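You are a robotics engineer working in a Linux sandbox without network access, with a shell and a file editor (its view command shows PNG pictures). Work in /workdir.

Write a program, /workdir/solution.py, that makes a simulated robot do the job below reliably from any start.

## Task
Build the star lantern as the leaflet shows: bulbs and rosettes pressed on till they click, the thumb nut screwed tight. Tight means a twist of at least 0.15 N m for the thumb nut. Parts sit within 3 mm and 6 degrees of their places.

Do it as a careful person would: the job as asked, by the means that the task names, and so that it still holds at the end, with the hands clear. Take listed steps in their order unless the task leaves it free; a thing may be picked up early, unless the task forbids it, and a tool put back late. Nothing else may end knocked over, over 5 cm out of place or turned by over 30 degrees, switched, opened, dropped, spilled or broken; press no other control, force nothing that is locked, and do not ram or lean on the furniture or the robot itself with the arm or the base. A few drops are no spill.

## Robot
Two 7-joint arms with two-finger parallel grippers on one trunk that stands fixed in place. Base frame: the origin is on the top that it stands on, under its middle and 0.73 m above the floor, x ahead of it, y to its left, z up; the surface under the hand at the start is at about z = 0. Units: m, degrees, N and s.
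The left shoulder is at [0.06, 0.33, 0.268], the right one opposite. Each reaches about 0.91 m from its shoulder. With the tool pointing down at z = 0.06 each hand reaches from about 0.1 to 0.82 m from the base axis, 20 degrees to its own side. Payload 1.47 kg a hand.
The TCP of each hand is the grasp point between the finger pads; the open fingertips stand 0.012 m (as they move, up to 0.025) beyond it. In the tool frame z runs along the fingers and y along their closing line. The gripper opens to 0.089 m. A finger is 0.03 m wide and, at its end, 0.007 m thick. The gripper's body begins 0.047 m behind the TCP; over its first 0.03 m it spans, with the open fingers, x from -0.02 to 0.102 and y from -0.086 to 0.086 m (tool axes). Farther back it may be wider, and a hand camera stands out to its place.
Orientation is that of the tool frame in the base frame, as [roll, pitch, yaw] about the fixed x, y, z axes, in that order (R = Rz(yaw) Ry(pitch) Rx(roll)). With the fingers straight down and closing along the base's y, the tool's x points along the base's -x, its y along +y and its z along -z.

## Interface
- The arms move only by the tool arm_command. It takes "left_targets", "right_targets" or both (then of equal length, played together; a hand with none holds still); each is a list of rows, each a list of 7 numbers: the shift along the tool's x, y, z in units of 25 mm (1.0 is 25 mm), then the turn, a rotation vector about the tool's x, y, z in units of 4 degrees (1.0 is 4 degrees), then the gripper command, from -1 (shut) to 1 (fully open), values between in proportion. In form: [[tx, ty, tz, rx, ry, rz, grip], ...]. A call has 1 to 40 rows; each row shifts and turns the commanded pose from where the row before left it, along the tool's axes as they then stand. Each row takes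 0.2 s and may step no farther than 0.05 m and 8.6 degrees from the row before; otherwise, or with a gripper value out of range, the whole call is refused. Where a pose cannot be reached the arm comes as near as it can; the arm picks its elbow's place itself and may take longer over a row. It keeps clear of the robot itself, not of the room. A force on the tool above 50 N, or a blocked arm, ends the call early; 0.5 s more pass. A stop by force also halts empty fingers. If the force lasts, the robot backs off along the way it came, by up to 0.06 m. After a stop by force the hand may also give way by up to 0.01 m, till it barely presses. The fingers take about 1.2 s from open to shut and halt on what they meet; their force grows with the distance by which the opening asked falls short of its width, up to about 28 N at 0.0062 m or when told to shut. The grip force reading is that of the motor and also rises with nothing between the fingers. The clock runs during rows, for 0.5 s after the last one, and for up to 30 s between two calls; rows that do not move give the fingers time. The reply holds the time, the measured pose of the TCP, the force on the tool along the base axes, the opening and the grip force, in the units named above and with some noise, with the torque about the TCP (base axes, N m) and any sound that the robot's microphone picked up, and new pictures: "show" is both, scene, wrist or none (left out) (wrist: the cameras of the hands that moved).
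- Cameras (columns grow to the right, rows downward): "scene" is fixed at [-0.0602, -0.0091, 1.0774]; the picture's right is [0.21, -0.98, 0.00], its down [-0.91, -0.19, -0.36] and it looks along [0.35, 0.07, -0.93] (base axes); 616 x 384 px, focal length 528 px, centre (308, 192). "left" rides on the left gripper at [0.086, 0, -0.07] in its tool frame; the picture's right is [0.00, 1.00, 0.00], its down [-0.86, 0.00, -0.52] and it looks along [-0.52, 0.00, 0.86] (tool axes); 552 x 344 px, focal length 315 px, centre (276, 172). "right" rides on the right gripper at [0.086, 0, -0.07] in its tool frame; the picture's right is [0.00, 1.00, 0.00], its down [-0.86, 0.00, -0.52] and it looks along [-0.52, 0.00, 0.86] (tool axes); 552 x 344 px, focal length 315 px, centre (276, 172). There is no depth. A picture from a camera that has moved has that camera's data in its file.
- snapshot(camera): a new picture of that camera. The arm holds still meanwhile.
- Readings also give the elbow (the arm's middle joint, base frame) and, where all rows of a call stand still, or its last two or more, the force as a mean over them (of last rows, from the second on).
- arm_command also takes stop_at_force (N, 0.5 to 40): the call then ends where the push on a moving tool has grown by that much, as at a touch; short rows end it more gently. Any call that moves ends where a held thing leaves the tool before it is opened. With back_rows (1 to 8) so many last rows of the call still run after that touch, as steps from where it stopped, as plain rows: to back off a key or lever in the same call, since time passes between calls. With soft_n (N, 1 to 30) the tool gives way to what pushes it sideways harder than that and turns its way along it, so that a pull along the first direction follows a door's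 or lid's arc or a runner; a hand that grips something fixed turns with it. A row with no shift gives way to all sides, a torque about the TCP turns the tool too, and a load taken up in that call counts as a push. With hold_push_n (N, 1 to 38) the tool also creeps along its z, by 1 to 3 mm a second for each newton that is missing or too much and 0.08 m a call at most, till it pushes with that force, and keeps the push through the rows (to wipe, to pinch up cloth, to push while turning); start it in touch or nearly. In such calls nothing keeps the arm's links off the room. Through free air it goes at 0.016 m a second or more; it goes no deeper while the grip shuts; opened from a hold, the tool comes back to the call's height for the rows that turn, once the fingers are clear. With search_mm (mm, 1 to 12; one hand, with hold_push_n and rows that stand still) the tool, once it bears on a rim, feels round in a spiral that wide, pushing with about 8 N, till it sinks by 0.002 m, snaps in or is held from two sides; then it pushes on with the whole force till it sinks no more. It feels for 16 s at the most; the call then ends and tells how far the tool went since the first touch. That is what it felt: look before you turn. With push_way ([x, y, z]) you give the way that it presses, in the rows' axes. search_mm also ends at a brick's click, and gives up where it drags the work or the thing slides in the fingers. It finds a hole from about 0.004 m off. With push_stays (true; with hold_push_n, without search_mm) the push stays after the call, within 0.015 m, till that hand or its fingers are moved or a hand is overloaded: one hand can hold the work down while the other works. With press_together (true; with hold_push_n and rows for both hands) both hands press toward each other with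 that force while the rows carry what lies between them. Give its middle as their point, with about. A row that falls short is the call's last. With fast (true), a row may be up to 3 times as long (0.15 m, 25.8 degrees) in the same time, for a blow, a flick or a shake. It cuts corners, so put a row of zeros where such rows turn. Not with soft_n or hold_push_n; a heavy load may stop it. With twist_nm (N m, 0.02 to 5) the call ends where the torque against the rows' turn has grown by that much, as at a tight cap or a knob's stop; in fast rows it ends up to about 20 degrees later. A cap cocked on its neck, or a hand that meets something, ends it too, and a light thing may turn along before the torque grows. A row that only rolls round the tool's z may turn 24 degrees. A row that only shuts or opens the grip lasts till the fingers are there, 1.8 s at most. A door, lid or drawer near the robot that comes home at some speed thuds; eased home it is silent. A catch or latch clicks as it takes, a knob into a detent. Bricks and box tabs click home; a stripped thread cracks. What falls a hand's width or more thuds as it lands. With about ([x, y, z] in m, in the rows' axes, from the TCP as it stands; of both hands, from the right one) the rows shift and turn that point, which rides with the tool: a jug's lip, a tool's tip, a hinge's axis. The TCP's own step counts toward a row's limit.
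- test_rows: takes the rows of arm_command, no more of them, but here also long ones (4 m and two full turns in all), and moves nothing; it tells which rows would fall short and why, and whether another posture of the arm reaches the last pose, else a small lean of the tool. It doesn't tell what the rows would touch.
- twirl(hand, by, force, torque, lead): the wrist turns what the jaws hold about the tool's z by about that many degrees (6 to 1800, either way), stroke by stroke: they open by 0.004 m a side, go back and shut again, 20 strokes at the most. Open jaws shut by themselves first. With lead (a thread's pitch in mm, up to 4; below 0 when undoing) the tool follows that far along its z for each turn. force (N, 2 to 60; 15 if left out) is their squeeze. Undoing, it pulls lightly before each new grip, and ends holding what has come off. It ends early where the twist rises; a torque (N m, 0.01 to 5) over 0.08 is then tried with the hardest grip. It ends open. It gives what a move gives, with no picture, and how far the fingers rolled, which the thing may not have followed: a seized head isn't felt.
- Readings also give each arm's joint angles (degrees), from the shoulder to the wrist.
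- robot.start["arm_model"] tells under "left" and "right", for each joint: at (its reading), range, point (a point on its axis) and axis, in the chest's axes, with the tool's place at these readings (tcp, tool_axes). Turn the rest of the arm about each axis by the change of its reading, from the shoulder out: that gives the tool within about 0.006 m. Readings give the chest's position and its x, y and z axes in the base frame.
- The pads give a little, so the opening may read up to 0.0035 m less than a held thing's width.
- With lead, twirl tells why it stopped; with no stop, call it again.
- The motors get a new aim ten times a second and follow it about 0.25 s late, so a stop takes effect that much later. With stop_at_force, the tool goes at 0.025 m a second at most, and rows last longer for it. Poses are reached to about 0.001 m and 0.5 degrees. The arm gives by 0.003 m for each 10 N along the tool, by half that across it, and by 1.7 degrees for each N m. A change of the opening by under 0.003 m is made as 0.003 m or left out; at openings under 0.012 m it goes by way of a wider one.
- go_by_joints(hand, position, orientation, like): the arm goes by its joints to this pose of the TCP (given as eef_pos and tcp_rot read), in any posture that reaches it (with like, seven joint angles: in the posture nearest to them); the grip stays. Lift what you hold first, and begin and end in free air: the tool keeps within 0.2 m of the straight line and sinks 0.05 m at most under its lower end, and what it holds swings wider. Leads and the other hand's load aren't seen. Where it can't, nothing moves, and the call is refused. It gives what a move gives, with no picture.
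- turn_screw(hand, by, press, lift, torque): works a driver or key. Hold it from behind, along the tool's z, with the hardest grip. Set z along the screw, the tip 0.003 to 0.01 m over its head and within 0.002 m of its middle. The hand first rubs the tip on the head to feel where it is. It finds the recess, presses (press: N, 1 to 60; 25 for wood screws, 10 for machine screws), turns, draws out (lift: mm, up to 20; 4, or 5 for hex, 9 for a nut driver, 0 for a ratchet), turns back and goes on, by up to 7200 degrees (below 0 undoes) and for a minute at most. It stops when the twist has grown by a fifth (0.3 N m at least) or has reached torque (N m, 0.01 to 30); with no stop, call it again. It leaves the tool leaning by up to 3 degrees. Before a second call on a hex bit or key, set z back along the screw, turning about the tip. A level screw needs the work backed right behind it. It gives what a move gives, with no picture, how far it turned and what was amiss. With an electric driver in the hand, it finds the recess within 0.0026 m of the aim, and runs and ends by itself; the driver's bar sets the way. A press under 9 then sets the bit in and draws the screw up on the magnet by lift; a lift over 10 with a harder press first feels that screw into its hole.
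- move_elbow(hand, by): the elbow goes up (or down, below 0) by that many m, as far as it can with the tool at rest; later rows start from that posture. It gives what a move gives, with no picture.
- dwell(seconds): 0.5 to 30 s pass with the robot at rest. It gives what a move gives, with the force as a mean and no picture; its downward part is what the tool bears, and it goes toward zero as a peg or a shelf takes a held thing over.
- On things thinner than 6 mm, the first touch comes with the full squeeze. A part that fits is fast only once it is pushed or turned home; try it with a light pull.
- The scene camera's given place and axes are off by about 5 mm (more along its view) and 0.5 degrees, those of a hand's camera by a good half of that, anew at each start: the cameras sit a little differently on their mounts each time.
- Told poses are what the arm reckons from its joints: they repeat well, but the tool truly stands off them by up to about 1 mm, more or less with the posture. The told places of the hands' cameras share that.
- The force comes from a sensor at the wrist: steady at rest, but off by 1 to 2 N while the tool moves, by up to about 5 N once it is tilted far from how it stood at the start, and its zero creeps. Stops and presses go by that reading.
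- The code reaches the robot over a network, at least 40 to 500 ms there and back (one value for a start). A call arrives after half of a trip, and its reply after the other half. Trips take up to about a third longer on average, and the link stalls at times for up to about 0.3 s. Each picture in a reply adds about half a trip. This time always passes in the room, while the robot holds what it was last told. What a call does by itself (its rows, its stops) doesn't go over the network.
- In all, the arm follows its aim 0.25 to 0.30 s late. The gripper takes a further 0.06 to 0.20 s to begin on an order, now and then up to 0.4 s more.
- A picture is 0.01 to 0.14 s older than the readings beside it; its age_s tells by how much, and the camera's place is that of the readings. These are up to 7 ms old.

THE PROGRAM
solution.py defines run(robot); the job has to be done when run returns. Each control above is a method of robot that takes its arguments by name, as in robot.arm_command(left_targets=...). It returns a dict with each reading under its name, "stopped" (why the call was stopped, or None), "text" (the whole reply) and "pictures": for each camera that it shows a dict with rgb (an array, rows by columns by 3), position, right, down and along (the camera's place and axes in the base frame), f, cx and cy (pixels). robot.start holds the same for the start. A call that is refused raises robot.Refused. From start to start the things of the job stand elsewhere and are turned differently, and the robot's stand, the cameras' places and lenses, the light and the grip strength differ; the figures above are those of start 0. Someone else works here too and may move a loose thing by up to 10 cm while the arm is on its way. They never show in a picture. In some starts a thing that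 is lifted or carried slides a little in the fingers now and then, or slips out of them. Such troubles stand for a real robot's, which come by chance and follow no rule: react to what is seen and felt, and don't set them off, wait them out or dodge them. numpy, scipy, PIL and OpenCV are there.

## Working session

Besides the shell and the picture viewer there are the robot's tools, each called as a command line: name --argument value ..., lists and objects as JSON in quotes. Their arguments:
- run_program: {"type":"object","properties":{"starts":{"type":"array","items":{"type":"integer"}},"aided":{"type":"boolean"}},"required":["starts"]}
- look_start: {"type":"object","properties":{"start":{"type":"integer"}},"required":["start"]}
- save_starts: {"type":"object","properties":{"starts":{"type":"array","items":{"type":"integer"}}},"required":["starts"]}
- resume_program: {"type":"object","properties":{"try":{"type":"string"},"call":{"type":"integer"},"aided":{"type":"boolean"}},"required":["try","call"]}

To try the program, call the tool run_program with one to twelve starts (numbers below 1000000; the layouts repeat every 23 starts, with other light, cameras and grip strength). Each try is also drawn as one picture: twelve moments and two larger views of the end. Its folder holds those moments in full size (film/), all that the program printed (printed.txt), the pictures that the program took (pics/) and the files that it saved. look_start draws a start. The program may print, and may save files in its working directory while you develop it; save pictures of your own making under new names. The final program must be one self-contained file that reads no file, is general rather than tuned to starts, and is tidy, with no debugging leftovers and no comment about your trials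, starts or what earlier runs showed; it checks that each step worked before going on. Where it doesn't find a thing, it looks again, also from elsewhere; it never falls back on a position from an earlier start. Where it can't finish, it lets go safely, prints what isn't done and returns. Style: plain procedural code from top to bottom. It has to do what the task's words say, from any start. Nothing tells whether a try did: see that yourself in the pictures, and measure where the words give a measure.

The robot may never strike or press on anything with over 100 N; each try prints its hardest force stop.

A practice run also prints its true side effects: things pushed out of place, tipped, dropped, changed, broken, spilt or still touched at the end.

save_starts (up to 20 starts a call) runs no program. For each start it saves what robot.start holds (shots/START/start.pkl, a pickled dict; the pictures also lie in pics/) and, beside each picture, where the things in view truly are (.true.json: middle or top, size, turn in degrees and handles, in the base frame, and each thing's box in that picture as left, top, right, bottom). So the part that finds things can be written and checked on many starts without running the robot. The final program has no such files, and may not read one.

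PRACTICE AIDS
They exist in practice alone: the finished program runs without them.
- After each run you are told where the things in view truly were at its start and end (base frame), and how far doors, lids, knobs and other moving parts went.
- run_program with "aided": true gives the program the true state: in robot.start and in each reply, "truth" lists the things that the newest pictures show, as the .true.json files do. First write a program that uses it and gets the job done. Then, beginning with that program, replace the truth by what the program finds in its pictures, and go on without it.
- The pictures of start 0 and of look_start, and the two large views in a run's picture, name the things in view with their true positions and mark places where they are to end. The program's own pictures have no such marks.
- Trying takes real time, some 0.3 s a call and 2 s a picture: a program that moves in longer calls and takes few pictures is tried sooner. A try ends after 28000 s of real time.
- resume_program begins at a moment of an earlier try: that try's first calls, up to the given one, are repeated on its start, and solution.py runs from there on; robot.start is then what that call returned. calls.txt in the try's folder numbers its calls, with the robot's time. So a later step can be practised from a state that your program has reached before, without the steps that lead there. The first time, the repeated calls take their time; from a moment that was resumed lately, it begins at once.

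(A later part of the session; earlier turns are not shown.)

```bash
cd /workdir && sed -n 1,420p src/4_job.py
```

```text
# ---------------------------------------------------------------- keeping track of the table

def look(hand):
    return make_view(hand, send(hand, np.zeros((1, 6)), show='wrist'))


def viewpoint(hand, place, heading, tilt, cost=0):
    """A plan that puts the hand's camera at this place."""
    R = pointing(heading, tilt)
    return dict(hand=hand, opening=0.014, cost=cost, poses=[(np.array(place) - R @ CAMERA_AT, R)])


def look_at(spot, hands=SIDE, distance=0.3, heading=None, tilt=15):
    """A picture of a spot, from near the wished side if one is given. None if no hand gets there."""
    plans = []
    for hand in hands:
        for side in range(0, 360, 15):
            for lean in (tilt, tilt - 15, tilt + 15):
                sight = pointing(side, lean) @ [-0.36, 0, 0.93]
                cost = abs(lean - tilt) / 30 + (0 if heading is None else abs(wrap(side - heading)) / 40)
                plans.append(viewpoint(hand, spot - distance * sight, side, lean, cost))
    plan = begin(plans)
    return plan and look(plan['hand'])


def forget(part):
    SCENE['loose'] = [other for other in SCENE['loose'] if other is not part]


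def notice(view):
    """Updates the list of loose parts: each sighting raises a part's credit, each empty place lowers it."""
    found, others = find_parts(view)
    found = [part for part in found if apart(part['pose'], SCENE['frame']) < 0.6]
    table = open_table(view)
    for part in SCENE['loose']:
        twins = [new for new in found if new['kind'] == part['kind'] and apart(new['pose'], part['pose']) < 0.02]
        if twins:
            twin = min(twins, key=lambda new: apart(new['pose'], part['pose']))
            found = [new for new in found if new is not twin]
            part.update(pose=twin['pose'], credit=min(part['credit'] + twin['score'], 2), seen=view)
        elif sample(table, project(view, placed(part['pose'], 1.3 * shape(part['kind'])))).min() > 0.99:
            part['credit'] -= 0.4
    SCENE['loose'] = [part for part in SCENE['loose'] if part['credit'] > 0]
    SCENE['loose'] += [dict(kind=new['kind'], pose=new['pose'], credit=new['score'], seen=view, failed=[]) for new in found]
    SCENE['table'] += [tuple(part['pose'][:2]) for part in SCENE['loose'] if part['credit'] > 1 and part['seen'] is view]
    SCENE['table'] = [tuple(corner) for corner in hull(SCENE['table'] + [SCENE['leaflet'][:2]])]
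    known = [part['pose'] for part in SCENE['loose']]
    others += [old for old in SCENE['others'] if sample(table, project(view, np.array([[*old[:2], 0.01]])))[0] < 0.99]
    SCENE['others'] = [thing for thing in others if apart(thing, SCENE['frame']) > FRAME_RADIUS + 0.02
                       and all(apart(thing, pose) > 0.035 for pose in known)]


def loose(kind):
    return [part for part in SCENE['loose'] if part['kind'] == kind]


def free_seats(kind):
    return [number for number in range(KINDS[kind]['count']) if (kind, number) not in SCENE['filled']]


def survey_views(shift=0):
    """Pictures from high above that together cover the table; `shift` varies their places."""
    views = []
    for hand, side in SIDE.items():
        for x, y, heading, tilt in ((0.36, 0.44, 25, 20), (0.52, 0.29, 0, 31), (0.42, 0.04, -20, 31), (0.22, 0.07, -30, 22)):
            place = np.array([x - 0.04 * shift, side * (y + 0.07 * shift), 0.5])
            if begin([viewpoint(hand, place, side * (heading + 50 * shift) + turn, tilt, abs(turn) / 20) for turn in (0, 20, -20)]):
                views.append(look(hand))
    return views


def calibrate(hand):
    """Finds how the hand's camera really sits, from pictures of the frame taken from all round."""
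    frame = SCENE['frame']
    outward = bearing(frame[:3] - ARM[hand]['points'][0])
    views = [look_at(frame[:3], [hand], distance, outward + turn, tilt) for turn, tilt, distance in
             ((135, 20, 0.3), (70, 0, 0.23), (0, 22, 0.29), (-70, 0, 0.29), (-135, 5, 0.23))]
    views = [view for view in views if view]
    if len(views) < 3:
        raise RuntimeError('the %s hand cannot see the frame from enough sides' % hand)
    pose, share = fit(views, 'frame', frame, np.array([0.01, 0.01, 0.002, 3, 0, 0]), camera_doubt=np.repeat([0.003, 0.4], 3))
    if share < 0.8:
        raise RuntimeError('the %s camera cannot be calibrated' % hand)
    SCENE['frame'] = pose


def get_bearings():
    """Finds the frame, the leaflet and the loose parts."""
    for hand in SIDE:
        rise(hand, 0.38)
    views = []
    for shift in (0, 1, -1):
        views += survey_views(shift)
        SCENE['frame'] = find_frame(views)
        SCENE['leaflet'] = None if SCENE['frame'] is None else find_leaflet(views)
        if SCENE['leaflet'] is not None:
            break
    else:
        raise RuntimeError('the frame and its leaflet are not to be seen')
    for hand in reversed(SIDE):
        calibrate(hand)
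    for view in views:
        notice(view)


def search(kind):
    """Looks over the whole table, from new places each time, until a loose part of this kind shows."""
    for shift in (0, 1, -1, 2):
        if not loose(kind):
            for view in survey_views(shift):
                notice(view)
    if not loose(kind):
        raise RuntimeError('a %s is not to be found' % kind)


def track_frame(view):
    """Refreshes the frame's pose from a close picture. False if it is not where it was."""
    pose, share = fit([view], 'frame', SCENE['frame'], np.array([0.004, 0.004, 0.0002, 2, 0, 0]))
    if share > 0.5:
        SCENE['frame'] = pose
    return share > 0.5


def refind_frame(hands):
    """Finds the frame again after it has been moved."""
    old = SCENE['frame']
    for heading in (None, 0, 120, -120):
        view = look_at(old[:3], hands, 0.42, heading, 25)
        pose = view and find_frame([view])
        if pose is not None:
            pose[3] = old[3] + wrap(5 * (pose[3] - old[3])) / 5
            SCENE['frame'] = pose
            notice(view)
            return
    raise RuntimeError('the frame is not to be found')


# ---------------------------------------------------------------- choosing how to hold and where to put

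def has_direction(kind, pose):
    return kind == 'star point' or lying(pose)


def grasp_plan(hand, kind, pose, heading, tilt, cost=0):
    """A plan to grip a resting part. Where the part has a direction, `heading` counts from that."""
    spec, own = KINDS[kind], has_direction(kind, pose)
    width = spec['width'] if not own or heading % 180 == 0 else BULB_LENGTH if kind == 'bulb' else FIN_LENGTH
    cost += 3 * (own and heading % 90 > 0)
    side, tip = heading + own * pose[3], tip_length(width)
    stands_up = lying(pose) and heading == tilt == 0
    if stands_up:  # the socket juts out beside the pads, so that it can be set on the table
        R = pointing(side, -4)
        p = pose[:3] - R @ [-0.018, 0, tip - 0.0034]
    else:  # the more the fingers lean, the nearer to their lower corner they hold the part
        R, lower = pointing(side, tilt), -np.sign(tilt) * FINGER_WIDTH / 2
        foot = placed(pose, [spec['width'] / 2, 0, BULB_LENGTH / 2]) if lying(pose) else pose[:3]
        p = foot + spec['hold'] * UP + lower * max(0, 1 - abs(tilt) / 45) ** 2 * toward(side) - R @ [lower, 0, tip]
    near = p + 0.027 * UP
    far = near + R[:, 2] * (TRAVEL_HEIGHT - near[2]) / R[2, 2]
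    return dict(hand=hand, width=width, opening=width + TAKING_PLAY, cost=cost, heading=heading, tilt=tilt, pose=pose,
                stands_up=stands_up, poses=[(far, R), (near, R), (p, R)])


def seat_plans(hand, kind, numbers, heading, at):
    """Plans that take a part, held at `at` in the tool's axes, to these seats."""
    plans = []
    for number in numbers:
        seat = seat_pose(kind, number)
        for side in [heading] if kind == 'star point' else range(0, 360, 9):
            R = pointing(seat[3] + side)
            p = seat[:3] - R @ at
            plans.append(dict(hand=hand, opening=KINDS[kind]['width'] + LEAVING_PLAY, cost=0, number=number, side=side,
                              heading=heading, poses=[(np.r_[p[:2], TRAVEL_HEIGHT], R), (p, R)]))
    return plans


def direct_holds(kind, pose):
    """The hands and headings with which an upright grip gets the part on with the job."""
    if lying(pose):
        return [(hand, 0) for hand in SIDE]
    at = (KINDS[kind]['hold'] + tip_length(KINDS[kind]['width'])) * UP
    headings = (0, 180) if kind == 'star point' else (0,)
    plans = ranked([plan for hand in SIDE for heading in headings for plan in seat_plans(hand, kind, free_seats(kind), heading, at)])
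    turns = (0,) if kind == 'star point' else range(0, 360, 15)
    return sorted({(plan['hand'], plan['heading'] + turn) for plan in plans for turn in turns})


def free_spots(kind):
    """Bare places of the table among the kit's things, well spread, the roomiest first."""
    x, y = np.mgrid[0.12:0.6:0.015, -0.4:0.41:0.015]
    spots = np.stack([x.ravel(), y.ravel(), 0 * x.ravel()], 1)
    standing = np.vstack([posts(), [*SCENE['frame'][:2], FRAME_RADIUS, 0], [*placed(SCENE['frame'], [0.121, 0, 0])[:2], 0.012, 0]])
    room = (np.linalg.norm(spots[:, None, :2] - standing[:, :2], axis=2) - standing[:, 2]).min(1)
    room = np.minimum(room, (SCENE['leaflet'][:3] - spots) @ toward(SCENE['leaflet'][3]))
    table = hull(SCENE['table'])
    size, chosen = np.linalg.norm(shape(kind)[:, :2], axis=1).max(), []
    for i in np.argsort(-room):
        on_table = cv2.pointPolygonTest(table, tuple(spots[i, :2]), True) > 0.01
        if on_table and room[i] > max(0.03, size + 0.005) and all(apart(spots[i], spot) > 0.04 for spot in chosen):
            chosen.append(spots[i])
    return chosen[:16]


# ---------------------------------------------------------------- handling parts

def pick(part):
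    """Looks at a loose part closely, grips it and lifts it. Returns the hand that holds it, or None."""
    kind, planned = part['kind'], part['pose']
    direct = direct_holds(kind, planned)
    plan = begin([grasp_plan(hand, kind, planned, heading, tilt, abs(tilt) / 20 + 2 * part['failed'].count((hand, heading // 45, tilt))
                             + (0 if tilt == 0 and (hand, heading) in direct else 2.5))
                  for hand in SIDE for heading in range(0, 360, 90 if kind == 'star point' else 15)
                  for tilt in (0, 20, -20, 35, -35, 50, 62)], part)
    if plan is None:
        part['failed'].append(None)
        return None
    hand, heading, tilt = plan['hand'], plan['heading'], plan['tilt']
    part['failed'].append((hand, heading // 45, tilt))
    views = [look(hand)]
    notice(views[0])
    if part['seen'] is not views[0]:
        forget(part)
        wider = look_at(planned[:3], [hand], 0.36, tilt=25)
        if wider:
            notice(wider)
        return None
    doubt = np.array([0.005, 0.005, 0.0002, 15, 0, 0])
    part['pose'] = fit(views, kind, part['pose'], doubt, reach=5)[0]
    plan = grasp_plan(hand, kind, part['pose'], heading, tilt)
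    if lying(part['pose']) != lying(planned) or not ranked([plan], part):
        return None
    way_back = plan['poses'][1::-1]
    if glide(hand, *plan['poses'][1]):
        views.append(look(hand))
        pose, share = fit(views, kind, part['pose'], doubt, reach=5)
        plan = grasp_plan(hand, kind, pose, heading, tilt)
        if share > 0.5 and grip(hand, kind, plan):
            forget(part)
    for p, R in way_back:
        glide(hand, p, R, step=0.015)
    return hand if holding(hand) else None


def grip(hand, kind, plan):
    """Goes down the last stretch and shuts the jaws. True if they hold the part."""
    p, R = plan['poses'][-1]
    glide(hand, p, R, step=0.004, stop_at_force=4)
    if np.linalg.norm(tool_pose(hand)[0] - p) > 0.002:
        return False
    if LINK['reply']['stopped']:
        glide(hand, tool_pose(hand)[0] + 0.002 * UP)
    width = set_opening(hand, 0)
    if not KINDS[kind]['width'] - 0.003 < width < plan['width'] + 0.003:
        set_opening(hand, plan['opening'])
        return False
    (p, R), pose = tool_pose(hand), plan['pose']
    middle = BULB_LENGTH / 2 * turned(*pose[3:])[:, 2] @ R[:, 1]
    at = (pose[:3] - p) @ R * [1, 0, 1] - [0, middle, 0]  # the jaws have centred it
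    ARM[hand]['load'] = dict(plan, kind=kind, width=width, at=at, axes=R.T @ turned(*pose[3:]))
    return True


def holding(hand):
    """Whether the part is still between the jaws."""
    load = ARM[hand]['load']
    if load and LINK['reply'][hand + '_width'] < 0.005:
        ARM[hand]['load'] = None
    return ARM[hand]['load'] is not None


def let_go(hand):
    set_opening(hand, ARM[hand]['load']['width'] + LEAVING_PLAY)
    ARM[hand]['load'] = None


def set_down(hand):
    """Sets the held part on the table where a better grip can take it on. A bulb is tipped up to stand on its socket."""
    load = ARM[hand]['load']
    kind, base = load['kind'], load['at']
    height, pitch, tilts = 0, 0, [load['tilt']]
    if lying(load['pose']):
        base = base + KINDS[kind]['width'] / 2 * load['axes'][:, 0]
        height, pitch, tilts = (0, 0, [68, 60]) if load['stands_up'] else (KINDS[kind]['width'] / 2, 90, tilts)
    rests = [np.r_[spot[:2], height, yaw, pitch, 0] for spot in free_spots(kind) for yaw in range(0, 360, 30)]
    own, direct = has_direction(kind, rests[0]), direct_holds(kind, rests[0])
    onward = ranked([grasp_plan(taker, kind, rest, heading, 0) for rest in rests for taker, heading in direct if own or heading == rest[3]])
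    ease = {tuple(plan['pose'][:3 + own]): plan['cost'] + 0.3 * (plan['hand'] != hand) for plan in reversed(onward)}
    plans = []
    for rest in rests:
        for tilt in tilts:
            R = pointing(rest[3] + load['heading'], tilt)
            p = (rest[:3] * [1, 1, 0] + load['stands_up'] * KINDS[kind]['width'] / 2 * toward(rest[3])) - R @ base
            plans.append(dict(hand=hand, opening=load['width'] + LEAVING_PLAY, rest=rest,
                              cost=ease.get(tuple(rest[:3 + own]), 8) + (tilts[0] - tilt) / 12,
                              poses=[(np.r_[p[:2], TRAVEL_HEIGHT], R), (p, R)]))
    plan = begin(plans)
    if not holding(hand):
        return
    if plan is None:
        raise RuntimeError('there is no room to set down a %s' % kind)
    p, R = plan['poses'][-1]
    arrived = glide(hand, p + 0.012 * UP, R, step=0.02)
    if arrived:
        glide(hand, p - 0.003 * UP, R, step=0.001, stop_at_force=2)
    if arrived and holding(hand):
        let_go(hand)
        SCENE['loose'].append(dict(kind=kind, pose=plan['rest'], credit=3, seen=None, failed=[]))
    rise(hand)
    if holding(hand):
        SCENE['others'].append((*plan['rest'][:2], 0.03))
        set_down(hand)


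def hover(hand, kind, numbers, heading, at, gaps):
    """Lines the tool up over one of these seats by sight, coming down in stages. Returns the seat's number or None.

    `at` is where the seat is to end in the tool's axes, and `gaps` are the heights over that at which the stages end.
    """
    laden = holding(hand)
    for _ in range(4):
        plan = begin(seat_plans(hand, kind, numbers, heading, at), (kind, numbers[0]))
        if plan is None or holding(hand) != laden:
            return None
        for gap in gaps:
            if not track_frame(look(hand)):
                break
            seat = seat_pose(kind, plan['number'])
            R = pointing(seat[3] + plan['side'])
            if not glide(hand, seat[:3] + gap * UP - R @ at, R, step=0.012) or holding(hand) != laden:
                return None
        else:
            return plan['number']
        rise(hand)
        refind_frame([hand])
    return None


def short_of_seat(hand, number):
    return load_pose(hand)[2] - seat_pose(ARM[hand]['load']['kind'], number)[2]


def feel_into_seat(hand, number):
    """Lowers the held part till it touches, and feels round if that is too soon. True if it has found its seat."""
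    spec = KINDS[ARM[hand]['load']['kind']]
    glide(hand, ARM[hand]['aim'][0] - (short_of_seat(hand, number) + 0.003) * UP, step=0.001, stop_at_force=3)
    if holding(hand) and short_of_seat(hand, number) > spec['engaged']:
        send(hand, np.zeros((10, 6)), hold_push_n=9, search_mm=3)
        ease_off(hand)
    return holding(hand) and -0.002 < short_of_seat(hand, number) <= spec['engaged']


def press(hand, most, clicks):
    """Bears down ever harder, up to `most` newtons, until the count of clicks has risen."""
    lowest = tool_pose(hand)[0][2] - 0.007
    for _ in range(8):
        if LINK['clicks'] == clicks and felt(hand)[2] < most - 3 and tool_pose(hand)[0][2] > lowest:
            push(hand, min(felt(hand)[2] + 10, most), 0.005)


def press_home(hand, kind, number):
    """Presses on a mounted part with the shut fingertips. True if it clicks.

    Fingertips that rest lightly on a round top can flick the work away, so they come and go in one stroke.
    """
    clicks, gap = LINK['clicks'], 0.014
    if hover(hand, kind, [number], 0, (shape(kind)[:, 2].max() + tip_length(0)) * UP, [gap]) is not None:
        set_opening(hand, 0)
        top, way = ARM[hand]['aim'][0] - gap * UP, give(hand)
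        glide(hand, top + 25 * way)
        glide(hand, top - 12 * way, step=0.008)
        if felt(hand)[2] > 5:
            press(hand, 44, clicks)
        glide(hand, top + 25 * way, step=0.016)
    rise(hand)
    return LINK['clicks'] > clicks


def bear_down(hand, force):
    for _ in range(4):
        if abs(felt(hand)[2] - force) > 1.5:
            push(hand, force)


def tighten(hand):
    """Screws the held nut down stroke by stroke, bearing on it so that the frame stays put. Returns the twist reached."""
    width, unloaded = ARM[hand]['load']['width'], LINK['reply'][hand + '_moment'][2]
    for _ in range(16):
        twist = 0
        bear_down(hand, 5)
        if roll(hand, max(120 - wrist_angle(hand), 1), 12, THREAD_PITCH, twist_nm=0.09)['stopped']:
            bear_down(hand, 9)
            for _ in range(16):
                if twist < TWIST_AIMED_AT:
                    twist = max(twist, roll(hand, 2.5, 2)[hand + '_moment'][2] - unloaded)
        ease_off(hand)
        if twist > TWIST_ACCEPTED:
            break
        set_opening(hand, width + TAKING_PLAY)
        roll(hand, -160 - wrist_angle(hand), 23)
        glide(hand, ARM[hand]['aim'][0], pointing(bearing(ARM[hand]['aim'][1][:, 0])))
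        if abs(set_opening(hand, 0) - width) > 0.003:
            break
    return twist


def put_on(hand):
    """Mounts the held part. If it does not find its seat it is set down, to be taken afresh."""
    load, clicks = ARM[hand]['load'], LINK['clicks']
    kind = load['kind']
    number = hover(hand, kind, free_seats(kind), load['heading'], load['at'], KINDS[kind]['entry'] + np.array([0.007, 0.003]))
    if number is None or not feel_into_seat(hand, number):
        rise(hand)
        if holding(hand):
            set_down(hand)
        return
    if kind == 'thumb nut' and tighten(hand) <= TWIST_ACCEPTED:
        raise RuntimeError('the thumb nut does not get tight')
    if KINDS[kind]['clicks']:
        press(hand, 20, clicks)
```

```bash
cd /workdir && sed -n 420,480p src/4_job.py; cat src/9_debug.py; cat build.sh sm.sh lg.sh ed.py; cat dev.py
```

```text
        press(hand, 20, clicks)
        ease_off(hand)
    let_go(hand)
    rise(hand)
    SCENE['filled'].append((kind, number))
    is_mounted(look(hand), kind, number)
    for _ in range(3):
        if KINDS[kind]['clicks'] and LINK['clicks'] == clicks:
            press_home(hand, kind, number)
    if KINDS[kind]['clicks'] and LINK['clicks'] == clicks:
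        SCENE['filled'].pop()


def is_mounted(view, kind, number):
    track_frame(view)
    return fit([view], kind, seat_pose(kind, number), np.array([0.001, 0.001, 0, 2, 0, 0]), reach=5)


def inspect():
    view = look_at(SCENE['frame'][:3], distance=0.28, tilt=22)
    if view and track_frame(view):
        for kind, number in SCENE['filled'][-5:]:
            fit([view], kind, seat_pose(kind, number), np.array([0.001, 0.001, 0, 2, 0, 0]), reach=5)


def build():
    get_bearings()
    for kind in KINDS:
        for _ in range(10 + 6 * KINDS[kind]['count']):
            if not free_seats(kind):
                break
            search(kind)
            hand = pick(min(loose(kind), key=lambda part: (len(part['failed']), lying(part['pose']), -part['credit'])))
            if hand and (lying(ARM[hand]['load']['pose']) or ARM[hand]['load']['tilt']):
                set_down(hand)
            elif hand:
                put_on(hand)
        if free_seats(kind):
            raise RuntimeError('a %s will not go on' % kind)
        inspect()


def run(robot):
    start = robot.start
    LINK.update(robot=robot, reply=start, clicks=0)
    SCENE.update(frame=None, leaflet=None, loose=[], others=[], filled=[], table=[(0.06, 0.33), (0.06, -0.33)])
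    for hand in SIDE:
        model, chest = start['arm_model'][hand], np.array(start['chest position'])
        ARM[hand] = {'at': np.array(model['at']), 'range': np.array(model['range']), 'points': model['point'] + chest,
                     'axes': np.array(model['axis']), 'tcp': model['tcp'] + chest, 'tool axes': np.array(model['tool_axes']).T,
                     'aim': tool_pose(hand), 'opening': FULL_OPENING, 'camera fix': np.zeros(6), 'load': None}
    build()
    for hand in SIDE:
        travel(hand, parking_posture(hand, 55))


# ======== development wrappers
import pickle as _pk, time as _tm, traceback as _tb, zlib as _zl
np.set_printoptions(precision=1, suppress=True, linewidth=250)
_LOG = []; _N = [0, 0]; _FITS = []
def _log(*a):
    if not _LOG: _LOG.append(open('log.txt', 'w'))
    print('%4d %6.1f' % (_N[0], LINK['reply']['time']), *a, file=_LOG[0], flush=True)
def _mm(p): return np.array(p) * [1e3, 1e3, 1e3, 1, 1, 1][:len(p)]
def _wrap(name, before=None, after=None):
    if name not in globals(): return
    f = globals()[name]
    def g(*a, **k):
        if before: before(*a, **k)
        r = f(*a, **k)
        if after: after(r, *a, **k)
        return r
    globals()[name] = g
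class _Spy:
    def __init__(s, r): s.r = r; s.start = r.start; s.Refused = r.Refused
    def __getattr__(s, name):
        def call(**k):
            try: r = getattr(s.r, name)(**k)
            except s.Refused as e:
                _log('    REFUSED', name, k.get('hand'), np.round(k.get('like', 0)), e); raise
            _N[0] += 1
            if r.get('time', 0) > 2600: raise KeyError('too long')
            h = k.get('hand') or ('left' if 'left_targets' in k else 'right')
            if 'time' not in r:
                if 'every row' not in r['text']: _log('    ', name, r['text'])
                return r
            extra = [l for l in r['text'].split('\n') if not l.startswith(('time', 'left_', 'right_', 'chest', 'left joints', 'right joints'))]
            o = {a: b for a, b in k.items() if 'targets' not in a and a not in ('hand', 'position', 'orientation', 'like')}
            q = np.round(r[h + '_joint angles']).astype(int) if name == 'go_by_joints' else ''
            if name == 'go_by_joints' and np.abs(q - k['like']).max() > 8: q = (q, 'LIKE', np.round(k['like']))
            _log('    .', name[:5], h[0], _mm(r[h + '_eef_pos']), 'F', r[h + '_contact_force'], ('M', r[h + '_moment'][2]) if name == 'twirl' or 'twist_nm' in k else '', 'w', round(1000 * r[h + '_width'], 1), q, o or '', ' | '.join(extra).replace('the force on the tool changed by as much as was asked; the commanded pose now lies on the row\'s line, as far along as the tool got', 'touch'))
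            return r
        return call
def _view(v, hand, reply):
    _N[1] += 1; v['id'] = _N[1]
    r = {k: x for k, x in reply.items() if k != 'text'}; r['_st'] = ARM[hand]['load'], list(SCENE['filled']), SCENE['frame']
    with open('views%d.pkl' % (_N[1] // 60), 'ab') as f: _pk.dump((v['id'], hand, _zl.compress(_pk.dumps(r), 1)), f)
    _log('   view', v['id'], hand)
def _fit(r, views, kind, guess, doubt, *a, **k):
    _log('   fit', kind, [v['id'] for v in views], _mm(r[0]), 'moved', _mm(r[0] - guess), 'share %.2f' % r[1])
    _FITS.append(([v['id'] for v in views], kind, guess.copy(), doubt, r[0].copy(), r[1]))
def _parts(*a, **k): _log('  loose', ' '.join('%s%s(%.0f,%.0f,y%.0f)c%.1f' % (p['kind'][:3], '-' * int(lying(p['pose'])), *_mm(p['pose'])[[0, 1, 3]], p['credit']) for p in SCENE['loose']), 'others', np.round(np.array(SCENE['others']) * 1000).astype(int).tolist())
def _state():
    return dict(ARM=ARM, SCENE={**SCENE, 'loose': [{**p, 'seen': None} for p in SCENE['loose']]})
def _pick(part, *a, **k):
    _log('PICK', part['kind'], _mm(part['pose']))
    with open('states.pkl', 'ab') as f: _pk.dump((_N[0], _state()), f)
_wrap('make_view', after=_view); _wrap('fit', after=_fit)
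_wrap('get_bearings', after=lambda r: (_parts(), _log('  frame', _mm(SCENE['frame']), 'leaflet', _mm(SCENE['leaflet']), [_mm(a['camera fix']) for a in ARM.values()])))
_wrap('pick', _pick, lambda r, *a, **k: _log('  picked', r, _mm(ARM[r]['load']['at']) if r and ARM[r]['load'] else 'FAILED') or (r or _parts()))
_wrap('ranked', after=lambda r, plans, *a, **k: _log('   ranked', len(plans), '->', len(r), [(p['hand'][0], round(float(p['cost']), 2), p.get('heading'), p.get('tilt')) for p in r[:1]]))
for _n in ('stand_up', 'put_on', 'set_down', 'tighten', 'press_home', 'inspect', 'survey_views', 'refind_frame', 'touch_top'):
    _wrap(_n, lambda *a, _n=_n, **k: _log(_n.upper(), *[x for x in a if isinstance(x, (str, int))]), lambda r, *a, _n=_n, **k: _log('  end', _n, r))
_wrap('short_of_seat', after=lambda r, h, n: _log('   short %.1f' % (1000 * r), _mm(load_pose(h) - seat_pose(ARM[h]['load']['kind'], n))[:2]))
def _held(v, hand):
    if v['held']: fit([v], *v['held'][0], np.array([0.002, 0.002, 0, 2, 0, 0]), reach=5)
_wrap('look', after=_held)
_wrap('roll', after=lambda r, h, *a, **k: _log('      M', r[h + '_moment'], r[h + '_tcp_rot']))
_CNT = []
def _many(*a):
    _CNT.append(1)
    if len(_CNT) > 8: raise KeyError('too many refinds')
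_wrap('refind_frame', _many)
_wrap('is_mounted', lambda v, k, n: _log('MOUNTED?', k, n))
_wrap('tighten', lambda *a: _pick(dict(kind='TIGHTEN', pose=np.zeros(6))))
_run = run
def run(robot):
    try: _run(_Spy(robot))
    except Exception: _log(_tb.format_exc()); print(_tb.format_exc().split('\n')[-2][:80])
    _pk.dump((_state(), _FITS), open('end.pkl', 'wb'))
    print('filled', len(SCENE['filled']), 'cpu %.0f' % _tm.process_time())
cd /workdir; cat src/1_head.py src/2_arm.py src/3_vision.py src/4_job.py > solution.py
[ "$1" = dbg ] && cat src/9_debug.py >> solution.py
python3 -c "import solution"
# short summary of a log
grep -E 'PICK|picked|SET_DOWN|PUT_ON|REFIND|SURVEY|short|heard|end press|end tight|Error:|REFUSED|fall short|left the|stopped' runs/*$1/log.txt | grep -v -E ': touch$|TIGHTEN' | sed -E 's/ +/ /g; s/^ ?([0-9]+) [0-9.]+ /\1 /; s/^([0-9]+) PICK (...)[a-z ]* \[ ?(-?[0-9]+)[.0-9]* (-?[0-9]+).*/| \1 \2(\3,\4)/; s/^[0-9]+ picked None.*/FAIL/; s/^[0-9]+ picked (.).*/\1/; s/^[0-9]+ SET_DOWN.*/dn/; s/^[0-9]+ PUT_ON.*/on/; s/^[0-9]+ short ([-0-9.]*).*/s\1/; s/.*search_mm.*heard: snap.*/srch+snap/; s/.*search_mm.*/srch/; s/.*would fall short.*/unreach/; s/^([0-9]+) .*left the tool.*/SLIP@\1/;  s/.*torque grew.*/seat/; s/^([0-9]+) .*(stopped.*)/\1 \2/; s/.*, ([-0-9]*)\.[0-9]\] .*heard: (.*)/\2\1/; s/^[0-9]+ end [a-z_]* //; s/^[0-9]+ REFIND.*/REFIND/; s/^[0-9]+ SURVEY_VIEWS/SURVEY/' | uniq | grep -v '^True$' | cut -c1-140 | tr '\n' ' ' | sed -E 's/on s[0-9.]* /on /g' | cut -c1-${2:-2200}; echo
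# log between calls
awk -v a=$2 -v b=$3 '$1+0>=a && $1+0<=b' runs/*$1/log.txt | grep -v loose | sed -E "s/ +/ /g; s/\{'show': 'wrist'\}//; s/^ ?([0-9]+) [0-9.]+/\1/; s/\. arm_c //" | uniq | cut -c1-${4:-190}
def sub(f,a,b):
    f={'1':'src/1_head.py','2':'src/2_arm.py','3':'src/3_vision.py','4':'src/4_job.py','9':'src/9_debug.py'}.get(f,f)
    s=open(f).read(); assert s.count(a)==1,(f,a,s.count(a)); open(f,'w').write(s.replace(a,b))
import pickle,zlib,glob,sys,time,json
_src=''.join(open(f'src/{f}.py').read() for f in ('1_head','2_arm','3_vision','4_job'))
_src=_src.replace("    return (np.min(gaps, 0) - radii).min(1)","    LINK['gaps']=(np.array(gaps)-radii).min(2).T; LINK['which']=(np.min(gaps,0)-radii).argmin(1)+6\n    return (np.min(gaps, 0) - radii).min(1)")
exec(_src)
from mont import mont,crop
np.set_printoptions(precision=1,suppress=True,linewidth=220)
def loadall(f):
    out=[]
    with open(f,'rb') as h:
        while True:
            try: out.append(pickle.load(h))
            except EOFError: return out
def rundir(r): return sorted(glob.glob(f'runs/*{r}'))[-1]
def state(r,call=None):
    d=rundir(r)
    st=pickle.load(open(d+'/end.pkl','rb'))[0] if call is None else [s for n,s in loadall(d+'/states.pkl') if n>=call][0]
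    ARM.update(st['ARM']); SCENE.update(st['SCENE'])
    LINK['reply']={**{h+'_joint angles':parking_posture(h,55) for h in SIDE},**{h+'_width':.02 for h in SIDE}}
_C={}
def raw(r,i):
    f=f'{rundir(r)}/views{i//60}.pkl'
    if f not in _C:
        if len(_C)>4: _C.clear()
        _C[f]={n:(h,z) for n,h,z in loadall(f)}
    h,z=_C[f][i]; return h,pickle.loads(zlib.decompress(z))
def getview(r,i):
    h,x=raw(r,i); LINK['reply']=x
    if '_st' in x: ARM[h]['load'],SCENE['filled'],fr=x['_st']; SCENE['frame']=SCENE['frame'] if fr is None else fr
    else: ARM[h]['load']=None
    v=make_view(h,x); v['id']=i; return v
def fits(r): return pickle.load(open(rundir(r)+'/end.pkl','rb'))[1]
def pic(r,i):
    h,x=raw(r,i); im=x['pictures'][h]['rgb'][...,::-1].copy(); cv2.putText(im,str(i),(3,14),0,.5,(0,255,255),1); return im
def mm(p): return np.array(p)*[1e3,1e3,1e3,1,1,1][:len(p)]
def overlay(v,kind,pose,size=330,reach=3,pad=1.5,label=''):
    G=[(project(v,placed(pose,P)),*find_edges(v,c,project(v,placed(pose,P)),N,reach)) for c,P,N in outline(v,kind,pose)]
    U,E,f,vis=[np.concatenate(x) for x in zip(*G)]
    m=(U.max(0)+U.min(0))/2; w=int(min(np.ptp(U,axis=0).max()*pad,560)); o=np.clip((m-w/2).astype(int),-290,[552,344]); Z=size/w
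    im=(255*np.clip(v['rgb'][...,::-1]/255.,0,1)**.7).astype('u1'); im[cv2.morphologyEx(v['free'],cv2.MORPH_GRADIENT,np.ones((2,2)))>0]=(0,128,255)
    im=crop(im,*o,w,w,Z)
    for u in U: cv2.circle(im,tuple(np.round((u-o+.5)*Z-.5).astype(int).tolist()),1,(255,255,0),-1)
    for u in E[f]: cv2.circle(im,tuple(np.round((u-o+.5)*Z-.5).astype(int).tolist()),1,(255,0,255),-1)
    cv2.putText(im,label,(3,14),0,.5,(0,255,255),1)
    return im
def why(hand,p,R,opening,ignore=None,outward=55):
    q,ok=postures(hand,np.array([p]),np.array([R])); b=body_balls(hand,q,opening); room_to_things(b,ignore)
    print(hand,ok,np.round(q[0]),'robot',[round(1000*room_to_robot(hand,b,parking_posture(OTHER[hand],o))[0]) for o in (55,20,130)],'table,posts,leaf,wall,side,ring',np.round(1000*LINK['gaps'][0]),LINK['which'])
```

View /workdir/start0/pics/000_scene.png

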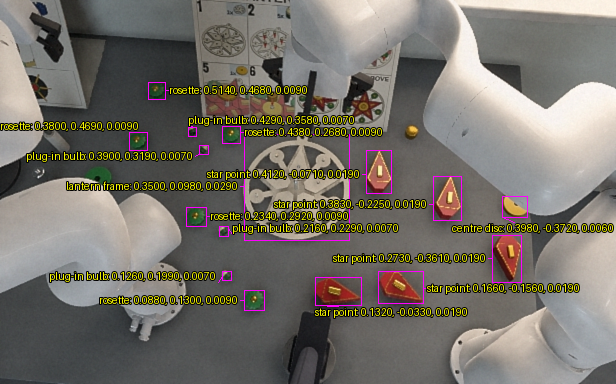

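```bash
cd /workdir && ls runs | tail -40; ls runs/*022_start6* ; du -sh runs; df -h . | tail -1; nproc; cat t24.py; cat t26.py; cat t25.py; cat mont.py
```

```text
013_start0
014_start10
015_start3
016_start3
017_start0
017_start12
017_start2
017_start3
017_start9
018_start0
018_start12
018_start4
018_start5
018_start9
019_start0
019_start12
019_start4
019_start5
020_start0
020_start12
020_start2
020_start4
020_start5
020_start9
021_start0
021_start2
021_start4
021_start5
022_start1
022_start10
022_start11
022_start12
022_start13
022_start14
022_start15
022_start16
022_start17
022_start6
022_start7
022_start8
calls.txt
end.pkl
film
film.png
log.txt
pics
printed.txt
solution.py
states.pkl
views0.pkl
views1.pkl
views2.pkl
views3.pkl
views4.pkl
2.7G	runs
/dev/vda        252G  4.1G   78G   6% /
2
from dev import *
import re
ims=[]
for r in sorted(glob.glob('runs/022*')):
    r=r[5:]; L=open('runs/'+r+'/log.txt').read(); seen=[]
    for m in re.finditer(r'(\d+) +[\d.]+ PICK bulb \[([^\]]*)\](.*?)picked (\w+)',L,re.S):
        p=np.array(m[2].split(),float)/[1e3,1e3,1e3,1,1,1]; vs=re.findall(r'view (\d+)',m[3])
        if m[4]!='None' or not vs or any(apart(p,s)<.01 for s in seen): continue
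        seen.append(p); state(r,int(m[1])); v=getview(r,int(vs[0])); c=project(v,placed(p,.009*UP))
        pose,sc=match_bulb(v,c,open_table(v)); f=[b for b in find_parts(v)[0] if apart(b['pose'],p)<.03]
        print(r[4:],m[1],vs,mm(p)[[0,1,3]],'score %.2f'%sc,None if pose is None else mm(pose)[[0,1,3,4]],len(f),'fit' in m[3])
        im=pic(r,int(vs[0])); im[cv2.morphologyEx(open_table(v),cv2.MORPH_GRADIENT,np.ones((2,2)))>0]=(0,128,255)
        ims.append(crop(im,int(c[0])-60,int(c[1])-60,120,120,2)); cv2.putText(ims[-1],r[9:]+':'+vs[0],(3,14),0,.5,(0,255,255),1)
while len(ims)%7: ims.append(0*ims[0])
cv2.imwrite('v/a.png',np.vstack([np.hstack(ims[i:i+7]) for i in range(0,len(ims),7)]))
from dev import *
import re
for kind in KINDS:
  out=[];o2=[]
  for r in sorted(sum([glob.glob('runs/%s*'%x) for x in sys.argv[1:]],[])):
    L=open(r+'/log.txt').read()
    for tag,o in ((r'MOUNTED\? %s(?:.*\n){3}'%kind,out),(r'INSPECT(?:.*\n)*?.*end inspect',o2)):
      for m in re.finditer(tag,L):
        fr=re.search(r'fit frame \[\d+\] \[([^\]]*)\]',m[0])
        for F in re.findall(r'fit %s \[(\d+)\] \[([^\]]*)\] moved \[([^\]]*)\] share (\S+)'%kind,m[0]):
            p,d,f=[np.array(x.split(),float) for x in (F[1],F[2],fr[1])]
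            o.append([*(d[:2]@turned(bearing(p[:2]-f[:2]) if KINDS[kind]['count']>1 else 0)[:2,:2]),d[3],float(F[3])*10])
  for n,o in (('after',out),('insp',o2)): print(kind,n,len(o),*[np.percentile(c,[0,10,50,90,100]) for c in np.array(o).T])
from dev import *
import re
kind=sys.argv[1]; out=[]
for r in sorted(sum([glob.glob('runs/%s*'%x) for x in sys.argv[2:]],[])):
    r=r[5:]; L=open('runs/'+r+'/log.txt').read()
    for m in re.finditer(r'(\d+) +[\d.]+ PUT_ON (\w)(.*?)(SET_DOWN|MOUNTED|PRESS_HOME|TIGHTEN|end put_on)',L,re.S):
        F=re.findall(r'fit %s \[(\d+)\] \[([^\]]*)\] moved \[([^\]]*)\] share (\S+)\n.*fit frame \[\d+\] \[([^\]]*)\]'%kind,m[3]); S=re.findall(r'short (\S+) \[([^\]]*)\]',m[3])
        if len(F)<2 or len(S)<2: continue
        F=F[1]; p,d,fr=[np.array(x.split(),float) for x in (F[1],F[2],F[4])]
        A=turned(bearing(p[:2]-fr[:2]))[:2,:2]; e=np.array(S[1][1].split(),float)@A; dd=d[:2]@A
        w=re.search(r'first touch: \[([^\]]*)\]',m[3]); w=np.round(1e3*np.array(w[1].split(','),float)[:2]@A,1).tolist() if w else ''
        out.append((float(S[1][0]),'%s%s s%s>%s tool(%.1f,%.1f) hand(%.1f,%.1f,%.1f)%s %s'%(r[9:],m[2],S[1][0],S[-1][0],*e,*dd,d[3],F[3][1:],w)))
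for _,o in sorted(out): print(o,end=' | ')
import cv2, numpy as np, sys
def mont(ims, cols, out):
    h=max(i.shape[0] for i in ims); w=max(i.shape[1] for i in ims)
    ims=[cv2.copyMakeBorder(i,0,h-i.shape[0],0,w-i.shape[1],0) for i in ims]
    while len(ims)%cols: ims.append(np.zeros_like(ims[0]))
    cv2.imwrite(out,np.vstack([np.hstack(ims[i:i+cols]) for i in range(0,len(ims),cols)]))
def crop(f,x,y,w,h,z):
    im=cv2.imread(f) if isinstance(f,str) else f
    im=cv2.copyMakeBorder(im,300,300,300,300,0)
    return cv2.resize(im[300+y:300+y+h,300+x:300+x+w],None,fx=z,fy=z,interpolation=cv2.INTER_CUBIC)
if __name__=='__main__':
    ims=[]
    for f in sys.argv[3:]:
        im=cv2.imread(f); cv2.putText(im,f.split('/')[-1][:-4],(3,14),0,0.5,(0,255,255),1); ims.append(im)
    mont(ims,int(sys.argv[2]),sys.argv[1])
```

```bash
cd /workdir && python3 t24.py 2>&1 | tail -40
```

```text
start1 114 ['27', '28'] [416.6 291.9  72. ] score 0.67 [416.  292.7  72.   90. ] 0 False
start10 61 ['19', '20'] [486.2 168.6  96. ] score 0.76 [487.9 170.4 108.   90. ] 1 True
start11 158 ['35', '36'] [385.1 241.  240. ] score 0.87 [385.3 241.3 240.   90. ] 1 True
start12 61 ['19', '20'] [293.3 262.7 252. ] score 0.86 [293.9 264.7 252.   90. ] 1 True
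start12 726 ['127', '128'] [ 435. -100.    0.] score 0.64 [435.  -95.2   0.    0. ] 0 False
start12 733 ['129', '130'] [384.9 289.5 192. ] score 0.55 [383.3 290.  192.   90. ] 1 False
start14 251 ['49', '50'] [151.9  51.8  12. ] score 0.87 [153.3  53.2   0.   90. ] 1 True
start15 109 ['25', '26'] [484.7 327.8 264. ] score 0.39 [476.5 310.3  96.   90. ] 0 False
start15 117 ['27', '28'] [292. 233.  72.] score 0.67 [290.1 231.1  48.   90. ] 0 False
start16 143 ['31'] [356.2 420.8 204. ] score 0.78 [358.4 418.8 192.   90. ] 1 True
start16 205 ['40', '41'] [153.3 -54.6  96. ] score 0.68 [152.4 -53.2  96.   90. ] 0 False
start17 173 ['35', '36'] [169.4 234.8 336. ] score 0.84 [170.5 237.2 324.   90. ] 1 True
start17 182 ['37', '38'] [120.9 252.6  72. ] score 0.83 [120.3 253.3  60.   90. ] 1 True
```

View /workdir/v/a.png

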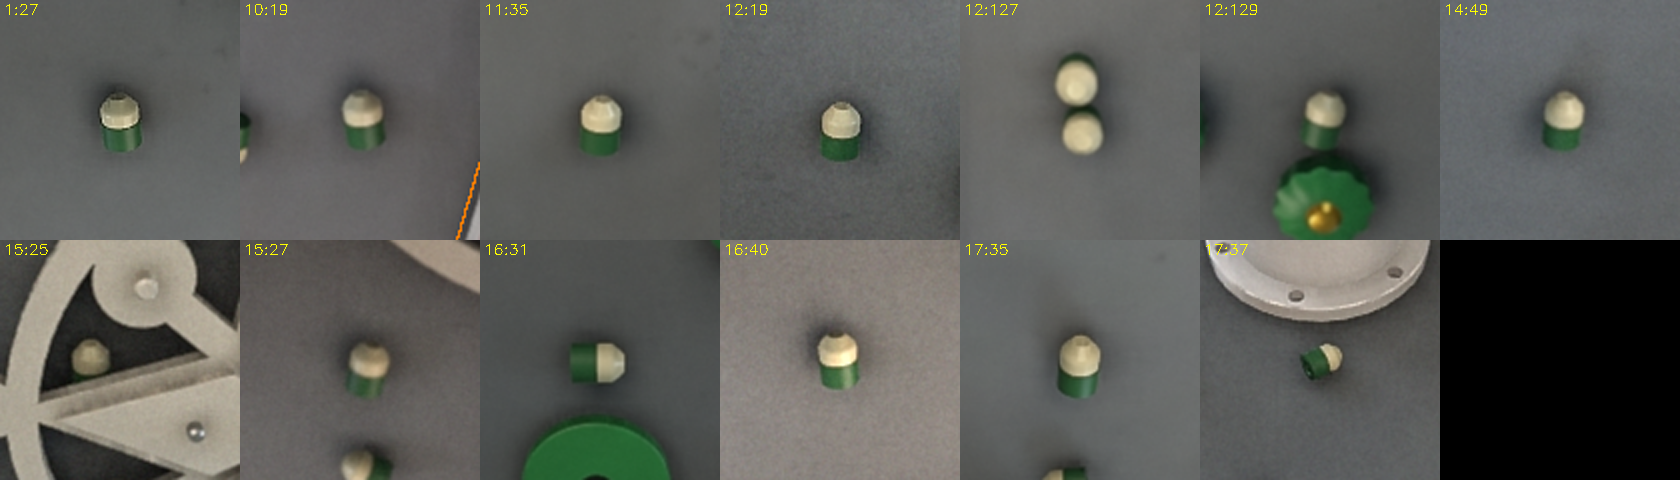

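```bash
cd /workdir && cat t19.py; python3 t19.py 022 2>&1 | cut -c1-220 | tail -40; grep -h -E "stopped" runs/022*/log.txt | grep -v -E ": touch|torque grew" | cut -c1-250 | head -30
```

```text
from dev import *
import re,os
for d in sorted(glob.glob('runs/'+sys.argv[1]+'*')):
    r=d[5:]; L=open(d+'/log.txt').read().split('\n'); last=None; bad=False
    for l in L:
        m=re.match(r' *(\d+) +[\d.]+ +fit frame \[(\d+)\] \[([^\]]*)\].*share (.*)',l)
        if not m: continue
        n,v,p,s=int(m[1]),int(m[2]),np.array(m[3].split(),float),float(m[4])
        if v<19: continue
        if s<0.5:
            if not bad: bad=v
            continue
        if last is not None and (apart(p,last[2])>9):
            try:
                h,x=raw(r,last[1]); hd=x[h+'_tcp_rot']; tp=np.array(x[h+'_eef_pos'])*1e3
            except Exception as e: hd=[0,0,0]; tp=np.zeros(3);h='?'
            print(r,last[0],n,h[0],'d %.0f dir %.0f rot %.0f z %.0f'%(apart(p,last[2]),bearing(p[:2]-last[2][:2]),wrap(5*(p[3]-last[2][3]))/5,p[2]),'heading %.0f rel %.0f'%(hd[2],wrap(bearing(p[:2]-last[2][:2])-hd[2])),'tool from centre %.0f dir %.0f'%(apart(tp,last[2]),bearing(tp[:2]-last[2][:2])),'held' if x['_st'][0] else '')
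        last=(n,v,p); bad=False
022_start12 103 121 r d 29 dir 19 rot -24 z 1 heading -94 rel 113 tool from centre 48 dir -75 held
022_start14 245 251 l d 11 dir 17 rot -3 z 0 heading -150 rel 167 tool from centre 48 dir -149 held
022_start15 93 163 l d 351 dir 84 rot 0 z 5 heading -161 rel -115 tool from centre 48 dir -7 held
022_start16 110 129 l d 17 dir 28 rot -18 z 1 heading -85 rel 113 tool from centre 48 dir -67 held
 432  840.6     . arm_c l [ 345.1 -296.2  139.6] F [-0.5, -0.9, -0.7]  w 0.0   stopped in row 5 (left hand): the held thing left the tool; the commanded pose is now the measured one
 501  965.3     . arm_c r [408.2 -34.7  33.3] F [-0.2, -0.9, 0.3]  w 36.9  {'hold_push_n': 9, 'search_mm': 3} the right tool went since the first touch: [0.0002, -0.0001, -0.0007] | heard: snap | stopped in row 8 (right hand): it sank and bears again
 524 1010.0     . arm_c l [305.  -50.2  33.2] F [0.5, -1.5, 0.0]  w 36.5  {'hold_push_n': 9, 'search_mm': 3} the left tool went since the first touch: [-0.0012, 0.0012, -0.0071] | heard: snap | stopped in row 10 (left hand): it sank and bears again, 
 463  705.0     . arm_c r [300.2  24.   33.1] F [1.3, 1.2, 0.4]  w 36.3  {'hold_push_n': 9, 'search_mm': 3} the right tool went since the first touch: [-0.0011, -0.002, -0.0069] | heard: snap | stopped in row 10 (right hand): it sank and bears again,
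 533  807.4     . arm_c l [368.2 102.   33.8] F [0.0, -0.6, 0.3]  w 36.1  {'hold_push_n': 9, 'search_mm': 3} the left tool went since the first touch: [0.0, -0.0002, -0.0008] | heard: snap | stopped in row 7 (left hand): it sank and bears again, or i
 571  870.8     . arm_c r [452.9 -44.4  33.3] F [0.7, 0.8, 0.7]  w 36.1  {'hold_push_n': 9, 'search_mm': 3} the right tool went since the first touch: [-0.0011, -0.001, -0.007] | heard: snap | stopped in row 10 (right hand): it sank and bears again, 
 106  194.6     . arm_c r [366.5  25.3  36.1] F [-0.1, -0.3, 1.0]  w 13.7  {'hold_push_n': 9, 'search_mm': 3} the right tool went since the first touch: [0.0029, -0.0019, -0.0056] | stopped in row 10 (right hand): it sank and bears again, or is held 
 281  516.4     . arm_c l [310.5 -40.1  53.4] F [-0.7, -1.4, 1.0]  w 0.0   heard: snap | stops so far: 1, the hardest at 62 N | stopped in row 3 (left hand): the force on the tool passed its limit at 62 N (the readings are from after the stop); the c
 542  990.0     . arm_c r [263.4  -7.8  33. ] F [-0.2, 0.3, 1.0]  w 36.0  {'hold_push_n': 9, 'search_mm': 3} the right tool went since the first touch: [-0.0002, -0.0013, -0.0069] | heard: snap | stops so far: 1, the hardest at 62 N | stopped in row 
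 563 1027.5     . arm_c r [330.5 -86.8  34.1] F [0.3, 0.3, 1.1]  w 36.4  {'hold_push_n': 9, 'search_mm': 3} the right tool went since the first touch: [-0.001, -0.0005, -0.0069] | heard: snap | stops so far: 1, the hardest at 62 N | stopped in row 10
 625 1139.3     . arm_c r [351.3  -1.5  59.2] F [-0.1, -0.1, 0.7]  w 54.0  {'stop_at_force': 3} stops so far: 2, the hardest at 62 N | stopped in row 30 (right hand): the force on the tool passed its limit at 50 N (the readings are from after the sto
 248  361.8     . arm_c l [315.5 -92.2  39.7] F [0.0, 0.0, -2.5]  w 14.1  {'hold_push_n': 9, 'search_mm': 3} the left tool went since the first touch: [0.0077, 0.0061, -0.0005] | heard: snap | stopped in row 10 (left hand): it sank and bears again, o
 528  850.8     . arm_c r [ 428.4 -123.5   33.1] F [0.0, 0.7, -0.3]  w 36.6  {'hold_push_n': 9, 'search_mm': 3} the right tool went since the first touch: [-0.002, -0.0009, -0.0072] | heard: snap | stopped in row 10 (right hand): it sank and bears ag
 549  882.7     . arm_c r [274.8 -57.8  32.8] F [0.1, 0.9, -0.2]  w 36.6  {'hold_push_n': 9, 'search_mm': 3} the right tool went since the first touch: [-0.0006, -0.0015, -0.007] | heard: snap | stopped in row 10 (right hand): it sank and bears again
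 109  182.2     . arm_c l [404.7 334.4 140. ] F [0.5, 0.1, 0.4]  w 0.0   stopped in row 7 (left hand): the held thing left the tool; the commanded pose is now the measured one
 113  167.1     . arm_c l [398.7 -17.8  41.4] F [-0.3, 0.2, -0.1]  w 13.6   stops so far: 1, the hardest at 50 N | stopped in row 1 (left hand): the force on the tool passed its limit at 50 N (the readings are from after the stop); the commanded pose
 209  339.5     . arm_c r [134.4 250.5  28.4] F [1.0, -0.1, -1.1]  w 0.0   stopped in row 1 (right hand): the held thing left the tool; the commanded pose is now the measured one
 386  596.1     . go_by l [ 392.7 -115.2  150.3] F [0.6, 0.6, 0.5]  w 0.0 (array([ 53,  20,   0, 104,   0,  56, -39]), 'LIKE', array([ 51.,   8.,  -0., 122.,  -0.,  50., -22.]))  heard: thud | stopped (left hand): the held thing left the tool; the co
 594  962.4     . arm_c r [259.3  91.1  33.1] F [-0.8, -0.2, 0.0]  w 36.7  {'hold_push_n': 9, 'search_mm': 3} the right tool went since the first touch: [-0.0006, -0.0014, -0.0069] | heard: snap | stopped in row 10 (right hand): it sank and bears aga
 634 1024.4     . arm_c r [419.  137.9  33.5] F [0.0, -0.8, 0.0]  w 36.7  {'hold_push_n': 9, 'search_mm': 3} the right tool went since the first touch: [-0.0009, -0.0012, -0.0072] | heard: snap | stopped in row 10 (right hand): it sank and bears agai
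```

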